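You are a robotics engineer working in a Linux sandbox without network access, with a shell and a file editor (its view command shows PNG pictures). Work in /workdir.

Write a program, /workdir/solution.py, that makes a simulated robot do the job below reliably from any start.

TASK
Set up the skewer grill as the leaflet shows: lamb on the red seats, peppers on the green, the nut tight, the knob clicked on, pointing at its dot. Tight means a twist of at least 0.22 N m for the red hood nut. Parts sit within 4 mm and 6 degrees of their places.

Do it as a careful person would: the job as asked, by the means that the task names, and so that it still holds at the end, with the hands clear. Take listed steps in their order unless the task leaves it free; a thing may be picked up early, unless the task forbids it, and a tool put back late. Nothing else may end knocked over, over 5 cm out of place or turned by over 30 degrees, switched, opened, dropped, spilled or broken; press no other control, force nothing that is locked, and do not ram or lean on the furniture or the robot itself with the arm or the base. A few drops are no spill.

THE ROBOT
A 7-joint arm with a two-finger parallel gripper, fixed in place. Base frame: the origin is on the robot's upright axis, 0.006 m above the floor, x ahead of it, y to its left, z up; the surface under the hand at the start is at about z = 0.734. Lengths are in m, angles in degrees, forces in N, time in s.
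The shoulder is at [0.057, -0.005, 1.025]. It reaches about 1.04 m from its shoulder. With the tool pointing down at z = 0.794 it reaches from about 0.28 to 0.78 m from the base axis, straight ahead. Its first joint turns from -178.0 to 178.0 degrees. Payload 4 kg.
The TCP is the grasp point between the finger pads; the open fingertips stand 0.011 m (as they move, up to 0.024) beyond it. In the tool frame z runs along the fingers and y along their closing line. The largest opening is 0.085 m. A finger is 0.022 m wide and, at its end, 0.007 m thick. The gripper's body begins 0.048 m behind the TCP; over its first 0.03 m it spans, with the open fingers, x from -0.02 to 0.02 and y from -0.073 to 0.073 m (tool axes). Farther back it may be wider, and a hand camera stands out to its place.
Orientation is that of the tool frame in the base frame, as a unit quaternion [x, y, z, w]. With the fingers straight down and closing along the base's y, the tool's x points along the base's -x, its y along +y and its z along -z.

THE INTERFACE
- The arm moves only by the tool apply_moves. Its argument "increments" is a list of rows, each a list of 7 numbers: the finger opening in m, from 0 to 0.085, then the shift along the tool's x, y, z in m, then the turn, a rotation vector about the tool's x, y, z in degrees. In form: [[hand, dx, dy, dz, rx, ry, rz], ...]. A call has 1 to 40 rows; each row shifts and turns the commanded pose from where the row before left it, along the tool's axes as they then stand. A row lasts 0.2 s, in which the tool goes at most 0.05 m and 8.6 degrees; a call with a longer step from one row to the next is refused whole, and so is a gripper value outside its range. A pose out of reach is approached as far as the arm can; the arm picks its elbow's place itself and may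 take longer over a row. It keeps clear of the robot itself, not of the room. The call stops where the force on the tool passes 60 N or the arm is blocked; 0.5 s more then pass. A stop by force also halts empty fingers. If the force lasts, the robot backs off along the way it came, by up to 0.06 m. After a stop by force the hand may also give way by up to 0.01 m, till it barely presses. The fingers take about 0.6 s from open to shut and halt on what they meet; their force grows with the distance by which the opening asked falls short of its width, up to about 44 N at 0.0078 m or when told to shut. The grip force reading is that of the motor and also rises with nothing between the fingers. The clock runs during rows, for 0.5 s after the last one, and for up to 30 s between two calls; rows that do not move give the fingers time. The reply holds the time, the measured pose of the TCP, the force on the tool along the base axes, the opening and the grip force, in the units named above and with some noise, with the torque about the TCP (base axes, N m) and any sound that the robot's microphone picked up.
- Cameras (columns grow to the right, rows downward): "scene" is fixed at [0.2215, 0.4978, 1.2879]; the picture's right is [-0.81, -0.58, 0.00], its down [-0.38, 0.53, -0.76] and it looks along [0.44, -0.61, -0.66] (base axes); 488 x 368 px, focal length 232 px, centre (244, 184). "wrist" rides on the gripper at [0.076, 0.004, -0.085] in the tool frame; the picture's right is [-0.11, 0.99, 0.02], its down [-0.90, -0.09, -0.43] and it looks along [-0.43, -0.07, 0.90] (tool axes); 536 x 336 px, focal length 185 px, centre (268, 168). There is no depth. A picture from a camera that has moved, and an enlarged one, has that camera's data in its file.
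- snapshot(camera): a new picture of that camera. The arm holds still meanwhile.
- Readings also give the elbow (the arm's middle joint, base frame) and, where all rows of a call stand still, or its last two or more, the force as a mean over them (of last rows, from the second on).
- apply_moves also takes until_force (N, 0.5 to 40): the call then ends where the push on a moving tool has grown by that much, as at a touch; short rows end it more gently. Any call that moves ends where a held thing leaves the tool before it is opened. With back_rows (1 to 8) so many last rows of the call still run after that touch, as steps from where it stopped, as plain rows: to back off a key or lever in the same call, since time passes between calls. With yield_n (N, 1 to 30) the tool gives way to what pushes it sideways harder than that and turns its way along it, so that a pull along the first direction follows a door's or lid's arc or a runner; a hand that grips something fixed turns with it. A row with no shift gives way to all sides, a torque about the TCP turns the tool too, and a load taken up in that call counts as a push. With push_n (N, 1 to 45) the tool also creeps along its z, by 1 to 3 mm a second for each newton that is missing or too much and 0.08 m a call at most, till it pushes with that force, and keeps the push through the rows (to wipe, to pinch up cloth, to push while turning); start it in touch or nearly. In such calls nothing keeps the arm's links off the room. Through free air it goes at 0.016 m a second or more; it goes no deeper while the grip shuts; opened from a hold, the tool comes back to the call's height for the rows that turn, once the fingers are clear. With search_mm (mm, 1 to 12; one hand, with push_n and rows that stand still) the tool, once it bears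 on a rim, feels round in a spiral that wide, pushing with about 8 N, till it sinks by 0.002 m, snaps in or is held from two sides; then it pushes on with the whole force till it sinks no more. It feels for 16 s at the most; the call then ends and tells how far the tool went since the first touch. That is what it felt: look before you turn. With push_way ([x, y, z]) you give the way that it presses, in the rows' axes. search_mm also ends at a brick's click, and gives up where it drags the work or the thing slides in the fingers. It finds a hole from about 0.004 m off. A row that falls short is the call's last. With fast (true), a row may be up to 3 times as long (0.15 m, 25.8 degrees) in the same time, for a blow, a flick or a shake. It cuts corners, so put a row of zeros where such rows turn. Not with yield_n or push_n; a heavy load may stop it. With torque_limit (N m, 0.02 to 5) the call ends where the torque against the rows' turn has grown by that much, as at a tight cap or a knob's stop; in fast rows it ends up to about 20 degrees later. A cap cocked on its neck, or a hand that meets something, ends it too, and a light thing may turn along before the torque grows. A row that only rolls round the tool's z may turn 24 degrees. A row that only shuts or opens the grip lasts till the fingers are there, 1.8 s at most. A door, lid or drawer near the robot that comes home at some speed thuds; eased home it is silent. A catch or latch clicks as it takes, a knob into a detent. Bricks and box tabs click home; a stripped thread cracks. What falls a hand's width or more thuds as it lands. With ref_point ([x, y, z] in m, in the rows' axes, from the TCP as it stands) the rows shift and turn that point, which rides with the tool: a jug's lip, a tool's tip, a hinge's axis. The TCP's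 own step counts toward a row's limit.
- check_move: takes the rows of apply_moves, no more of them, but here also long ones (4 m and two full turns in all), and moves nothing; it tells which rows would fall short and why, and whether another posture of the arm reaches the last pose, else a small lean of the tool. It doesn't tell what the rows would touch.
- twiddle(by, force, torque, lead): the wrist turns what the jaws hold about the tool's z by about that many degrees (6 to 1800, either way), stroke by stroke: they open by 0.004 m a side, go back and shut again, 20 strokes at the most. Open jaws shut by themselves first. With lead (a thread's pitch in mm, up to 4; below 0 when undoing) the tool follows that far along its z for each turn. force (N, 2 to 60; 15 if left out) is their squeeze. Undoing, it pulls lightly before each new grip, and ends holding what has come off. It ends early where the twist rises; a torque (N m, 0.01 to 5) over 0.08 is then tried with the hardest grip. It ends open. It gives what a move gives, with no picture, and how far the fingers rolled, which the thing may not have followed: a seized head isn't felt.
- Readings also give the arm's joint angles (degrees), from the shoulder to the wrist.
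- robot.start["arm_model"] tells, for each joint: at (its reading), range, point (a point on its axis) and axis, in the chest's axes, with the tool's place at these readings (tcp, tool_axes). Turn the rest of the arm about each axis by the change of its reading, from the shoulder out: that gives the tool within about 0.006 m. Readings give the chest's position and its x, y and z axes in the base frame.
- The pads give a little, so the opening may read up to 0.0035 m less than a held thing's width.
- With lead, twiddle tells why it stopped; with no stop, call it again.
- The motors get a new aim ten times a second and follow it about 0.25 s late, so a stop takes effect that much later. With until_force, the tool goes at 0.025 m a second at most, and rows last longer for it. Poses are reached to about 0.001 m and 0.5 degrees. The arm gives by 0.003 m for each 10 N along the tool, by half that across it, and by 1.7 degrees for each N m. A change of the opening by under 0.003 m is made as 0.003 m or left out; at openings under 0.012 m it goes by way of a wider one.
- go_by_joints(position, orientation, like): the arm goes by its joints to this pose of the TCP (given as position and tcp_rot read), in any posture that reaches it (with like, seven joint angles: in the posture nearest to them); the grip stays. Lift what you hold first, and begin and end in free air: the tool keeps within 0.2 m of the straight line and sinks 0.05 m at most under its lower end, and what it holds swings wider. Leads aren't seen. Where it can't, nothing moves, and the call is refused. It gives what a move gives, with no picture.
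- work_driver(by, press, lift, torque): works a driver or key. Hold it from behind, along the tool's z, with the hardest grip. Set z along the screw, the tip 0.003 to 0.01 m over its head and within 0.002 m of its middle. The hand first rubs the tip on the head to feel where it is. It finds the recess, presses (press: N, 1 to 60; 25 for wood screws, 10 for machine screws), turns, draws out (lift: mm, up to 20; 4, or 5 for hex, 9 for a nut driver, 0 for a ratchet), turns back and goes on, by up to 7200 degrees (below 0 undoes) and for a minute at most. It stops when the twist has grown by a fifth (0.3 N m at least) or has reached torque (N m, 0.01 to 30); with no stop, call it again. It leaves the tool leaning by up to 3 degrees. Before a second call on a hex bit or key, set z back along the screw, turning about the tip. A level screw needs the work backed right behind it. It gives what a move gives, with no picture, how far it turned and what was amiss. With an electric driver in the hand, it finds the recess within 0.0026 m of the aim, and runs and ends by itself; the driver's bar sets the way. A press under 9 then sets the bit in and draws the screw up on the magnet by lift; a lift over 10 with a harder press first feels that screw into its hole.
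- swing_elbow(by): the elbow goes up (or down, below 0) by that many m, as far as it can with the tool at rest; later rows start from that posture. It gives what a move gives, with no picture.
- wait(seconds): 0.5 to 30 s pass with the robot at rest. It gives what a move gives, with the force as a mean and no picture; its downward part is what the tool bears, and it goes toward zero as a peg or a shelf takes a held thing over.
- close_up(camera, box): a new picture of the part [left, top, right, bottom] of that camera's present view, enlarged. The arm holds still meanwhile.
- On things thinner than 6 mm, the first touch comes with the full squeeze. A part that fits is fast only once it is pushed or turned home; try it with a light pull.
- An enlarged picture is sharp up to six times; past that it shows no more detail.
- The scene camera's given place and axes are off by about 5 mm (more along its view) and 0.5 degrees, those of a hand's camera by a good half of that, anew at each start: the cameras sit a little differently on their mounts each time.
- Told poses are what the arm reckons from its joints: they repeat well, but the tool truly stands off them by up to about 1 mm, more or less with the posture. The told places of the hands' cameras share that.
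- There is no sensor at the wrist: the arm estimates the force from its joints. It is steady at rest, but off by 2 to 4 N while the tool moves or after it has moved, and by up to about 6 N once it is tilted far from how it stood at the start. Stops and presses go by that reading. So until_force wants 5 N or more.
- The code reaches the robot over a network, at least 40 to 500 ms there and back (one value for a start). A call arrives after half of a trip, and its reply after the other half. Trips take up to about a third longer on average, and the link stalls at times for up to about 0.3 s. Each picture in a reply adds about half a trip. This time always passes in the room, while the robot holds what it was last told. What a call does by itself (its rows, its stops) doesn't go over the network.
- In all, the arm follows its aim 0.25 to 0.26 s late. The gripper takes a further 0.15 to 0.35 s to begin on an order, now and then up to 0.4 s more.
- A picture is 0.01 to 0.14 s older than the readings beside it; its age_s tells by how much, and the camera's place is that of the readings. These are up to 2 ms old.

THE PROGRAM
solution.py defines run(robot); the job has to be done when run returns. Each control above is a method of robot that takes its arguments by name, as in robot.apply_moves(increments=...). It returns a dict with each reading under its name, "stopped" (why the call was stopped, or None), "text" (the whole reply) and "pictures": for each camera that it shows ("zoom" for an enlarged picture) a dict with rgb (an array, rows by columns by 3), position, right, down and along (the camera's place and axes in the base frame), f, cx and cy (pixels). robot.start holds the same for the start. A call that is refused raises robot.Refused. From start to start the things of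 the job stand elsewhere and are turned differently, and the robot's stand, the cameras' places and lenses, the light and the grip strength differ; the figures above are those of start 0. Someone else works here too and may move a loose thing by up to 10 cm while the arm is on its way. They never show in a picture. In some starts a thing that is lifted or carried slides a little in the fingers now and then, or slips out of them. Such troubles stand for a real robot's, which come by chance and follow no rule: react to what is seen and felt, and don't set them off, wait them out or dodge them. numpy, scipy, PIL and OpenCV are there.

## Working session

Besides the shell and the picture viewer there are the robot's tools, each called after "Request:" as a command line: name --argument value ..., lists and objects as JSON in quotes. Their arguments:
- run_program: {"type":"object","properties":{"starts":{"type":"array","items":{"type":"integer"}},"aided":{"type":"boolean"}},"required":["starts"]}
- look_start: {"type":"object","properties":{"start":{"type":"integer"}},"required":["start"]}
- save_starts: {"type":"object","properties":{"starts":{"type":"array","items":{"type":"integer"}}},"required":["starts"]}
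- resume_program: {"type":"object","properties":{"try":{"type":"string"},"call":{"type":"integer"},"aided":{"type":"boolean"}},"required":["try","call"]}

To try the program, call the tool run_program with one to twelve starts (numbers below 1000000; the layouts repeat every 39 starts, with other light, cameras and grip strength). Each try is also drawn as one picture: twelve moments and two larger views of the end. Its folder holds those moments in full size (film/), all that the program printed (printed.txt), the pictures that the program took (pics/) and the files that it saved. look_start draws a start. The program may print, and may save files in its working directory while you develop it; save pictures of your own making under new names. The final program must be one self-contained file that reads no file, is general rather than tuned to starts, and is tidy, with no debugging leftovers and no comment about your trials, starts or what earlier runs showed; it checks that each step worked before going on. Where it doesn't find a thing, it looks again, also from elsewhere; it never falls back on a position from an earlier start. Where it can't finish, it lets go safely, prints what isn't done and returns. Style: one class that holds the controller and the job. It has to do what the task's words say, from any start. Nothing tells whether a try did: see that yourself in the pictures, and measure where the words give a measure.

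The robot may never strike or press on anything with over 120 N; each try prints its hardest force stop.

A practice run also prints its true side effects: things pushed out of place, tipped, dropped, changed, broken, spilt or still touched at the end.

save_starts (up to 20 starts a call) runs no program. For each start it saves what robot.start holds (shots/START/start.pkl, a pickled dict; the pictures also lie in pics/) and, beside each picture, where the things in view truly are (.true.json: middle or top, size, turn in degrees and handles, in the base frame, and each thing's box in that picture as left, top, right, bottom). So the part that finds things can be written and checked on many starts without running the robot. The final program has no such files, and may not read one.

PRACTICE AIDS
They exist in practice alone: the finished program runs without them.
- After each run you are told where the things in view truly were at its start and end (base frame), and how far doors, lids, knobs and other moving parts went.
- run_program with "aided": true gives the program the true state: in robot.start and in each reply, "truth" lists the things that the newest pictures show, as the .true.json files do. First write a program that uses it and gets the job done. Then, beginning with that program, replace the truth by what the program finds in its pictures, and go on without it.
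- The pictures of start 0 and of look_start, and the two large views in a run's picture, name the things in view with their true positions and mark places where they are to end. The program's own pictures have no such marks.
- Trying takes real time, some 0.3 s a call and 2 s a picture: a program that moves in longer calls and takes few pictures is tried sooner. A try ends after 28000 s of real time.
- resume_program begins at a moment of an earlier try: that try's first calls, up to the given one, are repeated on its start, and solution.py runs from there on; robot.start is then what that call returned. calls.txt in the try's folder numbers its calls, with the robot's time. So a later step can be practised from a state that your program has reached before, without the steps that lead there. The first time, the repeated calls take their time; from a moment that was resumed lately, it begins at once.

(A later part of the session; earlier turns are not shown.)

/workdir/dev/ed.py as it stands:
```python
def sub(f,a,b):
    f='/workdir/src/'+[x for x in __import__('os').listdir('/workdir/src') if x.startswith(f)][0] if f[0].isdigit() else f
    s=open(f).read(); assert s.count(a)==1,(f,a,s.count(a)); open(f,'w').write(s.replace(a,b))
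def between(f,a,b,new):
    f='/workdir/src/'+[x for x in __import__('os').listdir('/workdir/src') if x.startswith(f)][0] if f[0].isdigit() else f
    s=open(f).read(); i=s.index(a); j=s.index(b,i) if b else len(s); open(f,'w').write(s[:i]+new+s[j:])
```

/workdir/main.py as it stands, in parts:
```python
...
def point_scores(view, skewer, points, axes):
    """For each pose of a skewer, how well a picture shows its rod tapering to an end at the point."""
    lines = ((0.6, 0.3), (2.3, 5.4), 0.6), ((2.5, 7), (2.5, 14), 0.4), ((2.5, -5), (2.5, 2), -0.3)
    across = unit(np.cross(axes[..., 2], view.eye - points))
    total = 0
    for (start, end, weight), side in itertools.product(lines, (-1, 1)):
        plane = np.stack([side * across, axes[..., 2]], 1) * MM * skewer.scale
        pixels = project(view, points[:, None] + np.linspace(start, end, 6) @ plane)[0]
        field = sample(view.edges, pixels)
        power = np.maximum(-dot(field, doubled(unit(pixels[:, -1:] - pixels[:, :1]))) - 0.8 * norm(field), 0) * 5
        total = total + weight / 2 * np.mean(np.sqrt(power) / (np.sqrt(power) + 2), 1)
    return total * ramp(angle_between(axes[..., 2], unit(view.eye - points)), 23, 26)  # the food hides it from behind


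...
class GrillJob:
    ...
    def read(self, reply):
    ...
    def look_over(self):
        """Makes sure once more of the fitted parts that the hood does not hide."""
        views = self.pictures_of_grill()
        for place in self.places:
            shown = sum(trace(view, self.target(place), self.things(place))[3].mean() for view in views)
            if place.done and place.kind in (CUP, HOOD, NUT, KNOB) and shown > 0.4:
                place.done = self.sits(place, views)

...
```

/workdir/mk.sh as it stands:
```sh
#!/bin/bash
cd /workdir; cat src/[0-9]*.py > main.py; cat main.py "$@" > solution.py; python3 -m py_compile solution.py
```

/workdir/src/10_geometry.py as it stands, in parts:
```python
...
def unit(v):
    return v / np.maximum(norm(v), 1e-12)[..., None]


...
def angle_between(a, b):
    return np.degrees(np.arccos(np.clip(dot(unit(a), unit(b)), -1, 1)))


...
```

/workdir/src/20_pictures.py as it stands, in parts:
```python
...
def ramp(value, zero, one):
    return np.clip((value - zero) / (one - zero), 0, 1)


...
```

View /workdir/v/a.png

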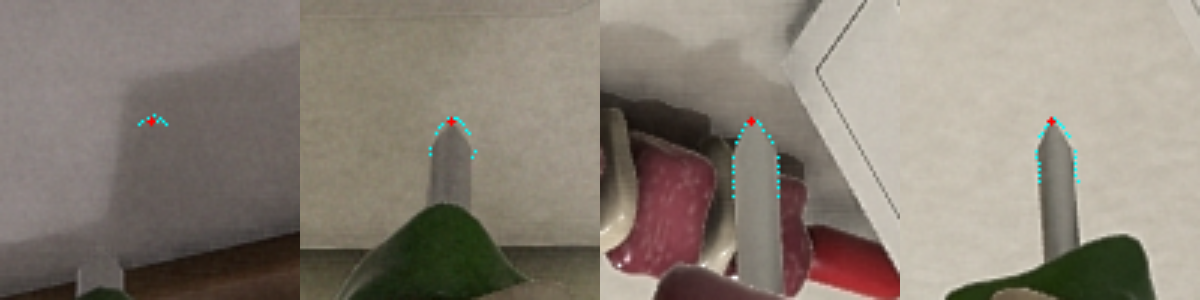

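```bash
cd /workdir && python - <<'E'
exec(open('dev/ed.py').read())
sub('45',"""    return total * ramp(angle_between(axes[..., 2], unit(view.eye - points)), 23, 26)  # the food hides it from behind
""","""    past_the_food = ramp(angle_between(axes[..., 2], unit(view.eye - points)), 17, 20)
    return total * past_the_food
""")
sub('60',"shown > 0.4","shown > 0.3")
E
./mk.sh; cat src/10_geometry.py src/20_pictures.py
```

```text
# ---------------------------------------------------------------- geometry

def changed(record, **fields):
    return Record(**{**vars(record), **fields})


def norm(v):
    return np.sqrt(np.sum(np.square(v), axis=-1))


def unit(v):
    return v / np.maximum(norm(v), 1e-12)[..., None]


def dot(a, b):
    return np.sum(a * b, axis=-1)


def apply(matrix, v):
    return np.einsum('...ij,...j->...i', matrix, v)


def transposed(matrix):
    return np.swapaxes(matrix, -1, -2)


def wrap(angle):
    return (angle + 180) % 360 - 180


def rotation(vector):
    """Matrices of rotation vectors."""
    vector = np.asarray(vector, float)
    matrices = Rotation.from_rotvec(vector.reshape(-1, 3), degrees=True).as_matrix()
    return matrices.reshape(vector.shape + (3,))


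def about(axis, angle):
    return rotation(axis * np.asarray(angle, float)[..., None])


def rotation_vector(matrix):
    return Rotation.from_matrix(matrix).as_rotvec(degrees=True)


def angle_between(a, b):
    return np.degrees(np.arccos(np.clip(dot(unit(a), unit(b)), -1, 1)))


def swing(a, b):
    """The shortest rotation that takes direction a to direction b."""
    return about(unit(np.cross(a, b)), angle_between(a, b))


def direction(azimuth, lean=90):
    """Unit vectors that lean from the upright towards an azimuth."""
    azimuth, lean = np.broadcast_arrays(np.radians(azimuth), np.radians(lean))
    return np.stack([np.sin(lean) * np.cos(azimuth), np.sin(lean) * np.sin(azimuth), np.cos(lean)], -1)


def azimuth_of(v):
    return np.degrees(np.arctan2(v[..., 1], v[..., 0]))


def frame(z, towards=(0.8, 0.59, 0.11)):
    """Axes with the given z, and with x as near as can be to 'towards'."""
    z, towards = np.broadcast_arrays(unit(z), towards)
    y = unit(np.cross(z, towards))
    return np.stack([np.cross(y, z), y, z], -1)


def grid(*values):
    """All combinations of the values, one flat array for each."""
    return [g.ravel() for g in np.meshgrid(*values, indexing='ij')]


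def box(centre, axes, half):
    return Record(centre=centre, axes=axes, half=np.array(half), round=False)


def cylinder(origin, axis, radius, low, high):
    return Record(centre=origin + axis * (low + high) / 2, axes=frame(axis),
                  half=np.array([radius, (high - low) / 2]), round=True)


def distance_to(solid, points):
    """Signed distance from points to a box or cylinder."""
    local = np.abs((points - solid.centre) @ solid.axes)
    if solid.round:
        local = np.stack([np.hypot(local[..., 0], local[..., 1]), local[..., 2]], -1)
    beyond = local - solid.half
    return norm(np.maximum(beyond, 0)) + np.minimum(beyond.max(-1), 0)


def clearance(balls, positions, axes, solids, enough=0.03):
    """For each pose, the gap between the solids and balls (x, y, z, radius) that ride on the pose."""
    gaps = np.full(len(positions), enough)
    cells = np.unique(np.floor(balls[:, :3] / 0.07 + 0.5), axis=0, return_inverse=True)[1].ravel()
    for cell in range(cells.max() + 1):
        group = balls[cells == cell]
        middle = group[:, :3].mean(0)
        reach = np.max(norm(group[:, :3] - middle) + group[:, 3])
        middles = positions + axes @ middle
        for solid in solids:
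            near = np.flatnonzero(distance_to(solid, middles) - reach < gaps)
            if len(near):
                points = positions[near, None] + group[:, :3] @ transposed(axes[near])
                gaps[near] = np.minimum(gaps[near], (distance_to(solid, points) - group[:, 3]).min(1))
    return gaps


def ball_row(start, end, radius):
    count = int(norm(np.subtract(end, start)) / max(radius, 0.005)) + 2
    return np.column_stack([np.linspace(start, end, count), np.full(count, radius)])


def fingertip(gap):
    """How far the fingertips stand beyond the TCP at an opening."""
    return np.sqrt(0.0572 ** 2 - (gap / 2 - 0.005) ** 2) - 0.0329


def finger_balls(gap):
    """The fingers and their links as balls in the tool frame."""
    tip, rows = fingertip(gap), []
    for side in (-1, 1):
        pad, back, joint, knuckle = side * (gap / 2 + np.array([0.0035, 0.010, 0.008, 0.025]))
        for x in (-1, -1 / 3, 1 / 3, 1):
            rows.append(ball_row((x * 0.0078, pad, tip - 0.003), (x * 0.0078, pad, tip - 0.036), 0.0036))
        for x in (-1, 0, 1):
            rows += [ball_row((x * 0.004, back, tip - 0.011), (x * 0.004, back, tip - 0.04), 0.004),
                     ball_row((x * 0.013, joint, tip - 0.044), (x * 0.013, side * 0.013, -0.078), 0.007),
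                     ball_row((x * 0.008, joint, tip - 0.044), (x * 0.008, knuckle, tip - 0.051), 0.007),
                     ball_row((x * 0.008, knuckle, tip - 0.051), (x * 0.008, side * 0.067, tip - 0.108), 0.007)]
    return np.vstack(rows)


def body_balls(camera_housing):
    """The palm, the wrist and what is mounted on them as balls in the tool frame."""
    rows = [ball_row((0, -0.015, -0.068), (0, 0.015, -0.068), 0.019),
            ball_row((0, -0.05, -0.095), (0, 0.05, -0.095), 0.02),
            ball_row((0, 0, -0.138), (0, 0, -0.31), 0.05),
            ball_row((0.04, 0, -0.15), camera_housing, 0.014),
            ball_row(camera_housing - 0.008 * Y, camera_housing + 0.008 * Y, 0.028),
            ball_row((0.072, -0.028, -0.198), (0.072, 0.028, -0.198), 0.033)]
    rows += [ball_row((-0.051, y, -0.112), (-0.051, y, -0.142), 0.017) for y in (-0.008, 0.008)]
    return np.vstack(rows)


# ---------------------------------------------------------------- the arm

def link_motions(arm, joints):
    """Rotation and shift of each link against the arm's zero posture."""
    turned, shift, motions = np.eye(3), np.zeros(3), []
    for axis, point, angle in zip(arm.axis, arm.point, np.moveaxis(joints, -1, 0)):
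        step = about(axis, angle)
        shift = shift + apply(turned, point - step @ point)
        turned = turned @ step
        motions.append((turned, shift))
    return motions


def upright_arm(model, chest):
    """The told arm model, brought to the zero posture and into the base frame."""
    arm = Record(axis=unit(np.array(model['axis'])), point=np.array(model['point']) + chest)
    axis, point = joint_lines(arm, -np.array(model['at']))
    turned, shift = link_motions(arm, -np.array(model['at']))[-1]
    limits = np.array(model['range'], float)
    limits[0], limits[1, 0] = (-95, 88), -6  # beyond these the arm comes near its stand's pole
    return Record(axis=axis, point=point, tcp=turned @ (np.array(model['tcp']) + chest) + shift,
                  tool=turned @ np.array(model['tool_axes']).T, limits=limits)


def forward(arm, joints):
    """TCP, tool axes, elbow and wrist at joint angles."""
    motions = link_motions(arm, joints)
    elbow, wrist = (motions[j][0] @ arm.point[j] + motions[j][1] for j in (3, 5))
    turned, shift = motions[-1]
    return turned @ arm.tcp + shift, turned @ arm.tool, elbow, wrist


def joint_lines(arm, joints):
    """Direction of each joint's axis, and a point on it."""
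    motions = link_motions(arm, joints)
    return (np.array([turned @ axis for (turned, _), axis in zip(motions, arm.axis)]),
            np.array([turned @ point + shift for (turned, shift), point in zip(motions, arm.point)]))


def arm_error(lines, zero_errors):
    """The rotation and shift by which the hand stands off its told pose, given the joints' zero errors."""
    turns = lines[0] * zero_errors[:, None]
    return rotation(turns.sum(0)), -np.radians(np.cross(turns, lines[1]).sum(0))


def inverse(arm, positions, axes, swivel):
    """Joint angles for tool poses with the third joint at 'swivel'; NaN where out of reach."""
    def wrist_at(angles):
        turned, shift = link_motions(arm, angles)[3]
        return turned @ arm.point[5] + shift

    wrist = positions + axes @ (arm.tool.T @ (arm.point[5] - arm.tcp))
    upper, lower = arm.point[[3, 5], 2] - arm.point[[1, 3], 2]
    span = wrist - np.append(arm.point[0, :2], arm.point[1, 2])
    shoulder = wrist - span
    joints = np.zeros((len(wrist), 4))
    joints[:, 2] = swivel
    length = norm(span)
    for _ in range(6):
        cosine = (length ** 2 - upper ** 2 - lower ** 2) / (2 * upper * lower)
        joints[:, 3] = np.degrees(np.arccos(np.clip(cosine, -1, 1)))
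        reached = wrist_at(joints) - shoulder
        ahead, aside = reached[:, 0], reached[:, 1]
        wanted = np.sqrt(np.maximum(norm(span[:, :2]) ** 2 - aside ** 2, 0))
        joints[:, 1] += np.degrees(np.arctan2(wanted, span[:, 2]) - np.arctan2(ahead, reached[:, 2]))
        length = length + norm(span) - norm(reached)
    joints[:, 0] = wrap(azimuth_of(span) - azimuth_of(wrist_at(joints) - shoulder))
    rest = transposed(link_motions(arm, joints)[3][0]) @ axes @ arm.tool.T
    hand = np.degrees([-np.arctan2(rest[:, 1, 2], rest[:, 0, 2]), np.arccos(np.clip(rest[:, 2, 2], -1, 1)),
                       -np.arctan2(rest[:, 2, 1], -rest[:, 2, 0])]).T
    missed = norm(wrist_at(joints) - wrist) > 0.002
    return np.where(missed[:, None], np.nan, np.hstack([joints, hand]))


def nudged(arm, joints, position, axes):
    """The posture close to a given one, and of the same swivel, that comes nearest to a tool pose."""
    for _ in range(6):
        (tcp, tool, _, _), (axis, point) = forward(arm, joints), joint_lines(arm, joints)
        slopes = np.hstack([np.cross(axis, tcp - point), 0.1 * axis]) * (np.arange(7) != 2)[:, None]
        miss = np.append(position - tcp, 0.1 * np.radians(rotation_vector(axes @ tool.T)))
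        joints = joints + np.degrees(slopes @ np.linalg.solve(slopes.T @ slopes + 0.004 * np.eye(6), miss))
        joints = np.clip(joints, arm.limits[:, 0] + [5, 5, 5, 22, 5, 5, 5], arm.limits[:, 1] - 5)
    return joints


def postures(arm, positions, axes):
    """Joint angles (postures x poses x 7) for several elbow places and both ways of the wrist."""
    joints = np.array([inverse(arm, positions, axes, swivel) for swivel in (0, -30, 30, -60, 60)])
    flipped = joints * [1, 1, 1, 1, 1, -1, 1] + [0, 0, 0, 0, 180, 0, 180]
    return np.concatenate([joints, wrap(flipped)])


def strain(arm, joints):
    """How awkward postures are; infinite at the joints' ends."""
    room = np.minimum(joints - arm.limits[:, 0], arm.limits[:, 1] - joints)
    room[..., 3] = np.minimum(room[..., 3], (joints[..., 3] - 12) / 2)
    cost = (np.sum(np.maximum(1 - room / 22, 0) ** 2, -1) * 3 + np.abs(joints[..., 2]) / 100
            + (joints[..., 4] / 85) ** 4 + np.maximum(1 - np.abs(joints[..., 5]) / 25, 0) * 3
            + np.maximum(1 - room[..., 6] / 60, 0))
    return np.where(np.all(room > 5, -1), cost, np.inf)


# ---------------------------------------------------------------- pictures

def project(view, points):
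    """Pixel (column, row) and depth of points."""
    local = (points - view.eye) @ view.axes
    depth = np.maximum(local[..., 2], 0.005)
    return view.middle + view.f * local[..., :2] / depth[..., None], depth


def corrected(view, errors):
    """A view whose camera is set right for the errors: its own shift (mm) and turn, and the joints' zeros."""
    turned, shift = arm_error(view.lines, errors[6:])
    return changed(view, eye=turned @ (view.told_eye + view.told_axes @ errors[:3] * MM) + shift,
                   axes=turned @ view.told_axes @ rotation(errors[3:6]))


def view_of(picture, lines):
    return Record(rgb=picture['rgb'], f=picture['f'], lines=lines,
                  middle=np.array([picture['cx'], picture['cy']]) - 0.5, told_eye=np.array(picture['position']),
                  told_axes=np.array([picture[key] for key in ('right', 'down', 'along')]).T)


def cropped(view, points):
    """The part of a view that holds the points."""
    pixels, size = project(view, points)[0].astype(int), np.array(view.free.shape[::-1])
    low, high = np.clip(pixels.min(0), 0, size - 16), np.clip(pixels.max(0), 16, size)
    return changed(view, middle=view.middle - low, fields={}, **{
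        name: getattr(view, name)[low[1]:high[1], low[0]:high[0]].copy() for name in ('rgb', 'edges', 'colours', 'free')})


def outside_balls(view, centres, radii):
    """Mask of the pixels that no ball covers."""
    mask = np.pad(np.ones(np.subtract(view.rgb.shape[:2], 2), np.uint8), 1)
    ways = centres - view.eye
    rims = centres[:, None] + (direction(np.arange(0, 360, 30)) @ transposed(frame(ways))) * radii[:, None, None]
    pixels, depth = project(view, rims)
    for polygon in pixels[depth.min(1) > 0.01]:
        cv2.fillConvexPoly(mask, np.round(polygon).astype(np.int32), 0)
    return mask


def joined(tiles, axis):
    """Tiles put side by side, their exposures matched at the seams."""
    gains = [1.0]
    for a, b in itertools.pairwise(tiles):
        gains.append(gains[-1] * np.median((np.take(a, [-2, -1], axis).mean((axis, 2)) + 1)
                                           / (np.take(b, [0, 1], axis).mean((axis, 2)) + 1)))
    return np.concatenate([tile * np.float32(gain / max(gains)) for tile, gain in zip(tiles, gains)], axis)


def sample(image, pixels):
    """Values of an image between its pixels; zero outside."""
    flat = pixels.reshape(-1, 2).astype(np.float32)
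    padded = np.pad(flat, ((0, 256 - len(flat) % 256), (0, 0))).reshape(-1, 256, 2)
    values = cv2.remap(image, padded, None, cv2.INTER_LINEAR).reshape((-1,) + image.shape[2:])
    return values[:len(flat)].reshape(pixels.shape[:-1] + image.shape[2:])


def edge_field(rgb, blur):
    """Edges as vectors: twice their normal's angle, and their squared slope against the noise."""
    smooth = cv2.GaussianBlur(np.sqrt(np.float32(rgb) / 255 + np.float32(0.03)), (0, 0), blur)
    dx, dy = (cv2.Scharr(smooth, cv2.CV_32F, *order, scale=1 / 32) for order in ((1, 0), (0, 1)))
    field = np.dstack([np.sum(dx * dx - dy * dy, -1), np.sum(2 * dx * dy, -1)])
    return field / np.float32(9 * np.percentile(norm(field[::4, ::4]), 35) + (0.004 / blur) ** 2)


def soft_edges(view, blur, pixels):
    """Edge directions at pixels, blurred by so many of them; of about unit length wherever an edge is distinct."""
    level = max(round(2 * np.log2(blur)), 0)
    blur, step = 2 ** (level / 2), 2 ** (max(level - 1, 0) // 2)
    if level not in view.fields:
        field = view.edges if blur < 2 else edge_field(view.rgb, blur / 2)[::step, ::step]
        power = norm(field)
        field = field / (power + 1 + 0.3 * cv2.blur(power, (int(5 * blur / step) | 1,) * 2))[..., None]
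        field = cv2.GaussianBlur(field, (0, 0), 0.6 * blur / step) * view.free[::step, ::step, None]
        view.fields[level] = np.int16(field * 1e4)
    return sample(view.fields[level], pixels / step) / np.float32(1e4)


def ramp(value, zero, one):
    return np.clip((value - zero) / (one - zero), 0, 1)


def hue_and_chroma(rgb):
    red, green, blue = np.moveaxis(rgb / rgb.sum(-1, keepdims=True), -1, 0)
    a, b = red - (green + blue) / 2, (green - blue) * 0.866
    return np.degrees(np.arctan2(b, a)), np.hypot(a, b)


def palette_of(view, table_points):
    """The colour cast, taken from the grey table, and the colour of the wooden board."""
    pixels = project(view, table_points)[0]
    rgb = sample(cv2.blur(np.float32(view.rgb), (3, 3)), pixels)[sample(view.free, pixels) > 0.9] + 3
    rgb = rgb[rgb.max(1) <= max(250, np.percentile(rgb.max(1), 50))]
    white = np.median(rgb / rgb.mean(1, keepdims=True), 0)
    hue, chroma = hue_and_chroma(rgb / white)
    wooden = (chroma > 0.1) & (hue > 0) & (hue < 55)
    return Record(white=white, wood_hue=float(np.median(np.append(hue[wooden], 28))),
                  wood_chroma=float(np.median(np.append(chroma[wooden], 0.18))))


def classify(rgb, palette):
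    """How well each pixel fits each of the colours GREEN to DARK, from 0 to 255."""
    rgb = (cv2.GaussianBlur(np.float32(rgb), (0, 0), 0.8) + 3) / palette.white
    hue, chroma = hue_and_chroma(rgb)
    light = rgb.mean(-1) / np.percentile(rgb.mean(-1), 70)
    tinted, from_wood = ramp(chroma, 0.05, 0.12), hue - palette.wood_hue
    vivid = ramp(chroma - palette.wood_chroma, 0.03, 0.11) * ramp(np.abs(hue - 15), 55, 45)
    green = tinted * ramp(np.abs(hue - 120), 55, 40)
    red = np.maximum(tinted * ramp(from_wood, -6, -13) * ramp(hue, -55, -40), vivid * ramp(hue, 32, 24))
    fits = [green, red, np.maximum(green, red), vivid * ramp(hue, 25, 33), vivid,
            red * ramp(hue, 22, 13), ramp(chroma, 0.08, 0.22) * ramp(hue, 5, 14) * ramp(hue, 65, 50),
            tinted * (1 - vivid) * ramp(np.abs(from_wood), 13, 7),
            ramp(chroma, 0.2, 0.06) * ramp(light, 0.2, 0.4), ramp(light, 0.8, 0.3)]
    return np.dstack([cv2.GaussianBlur(np.uint8(255 * fit), (0, 0), 0.8) for fit in fits])
```

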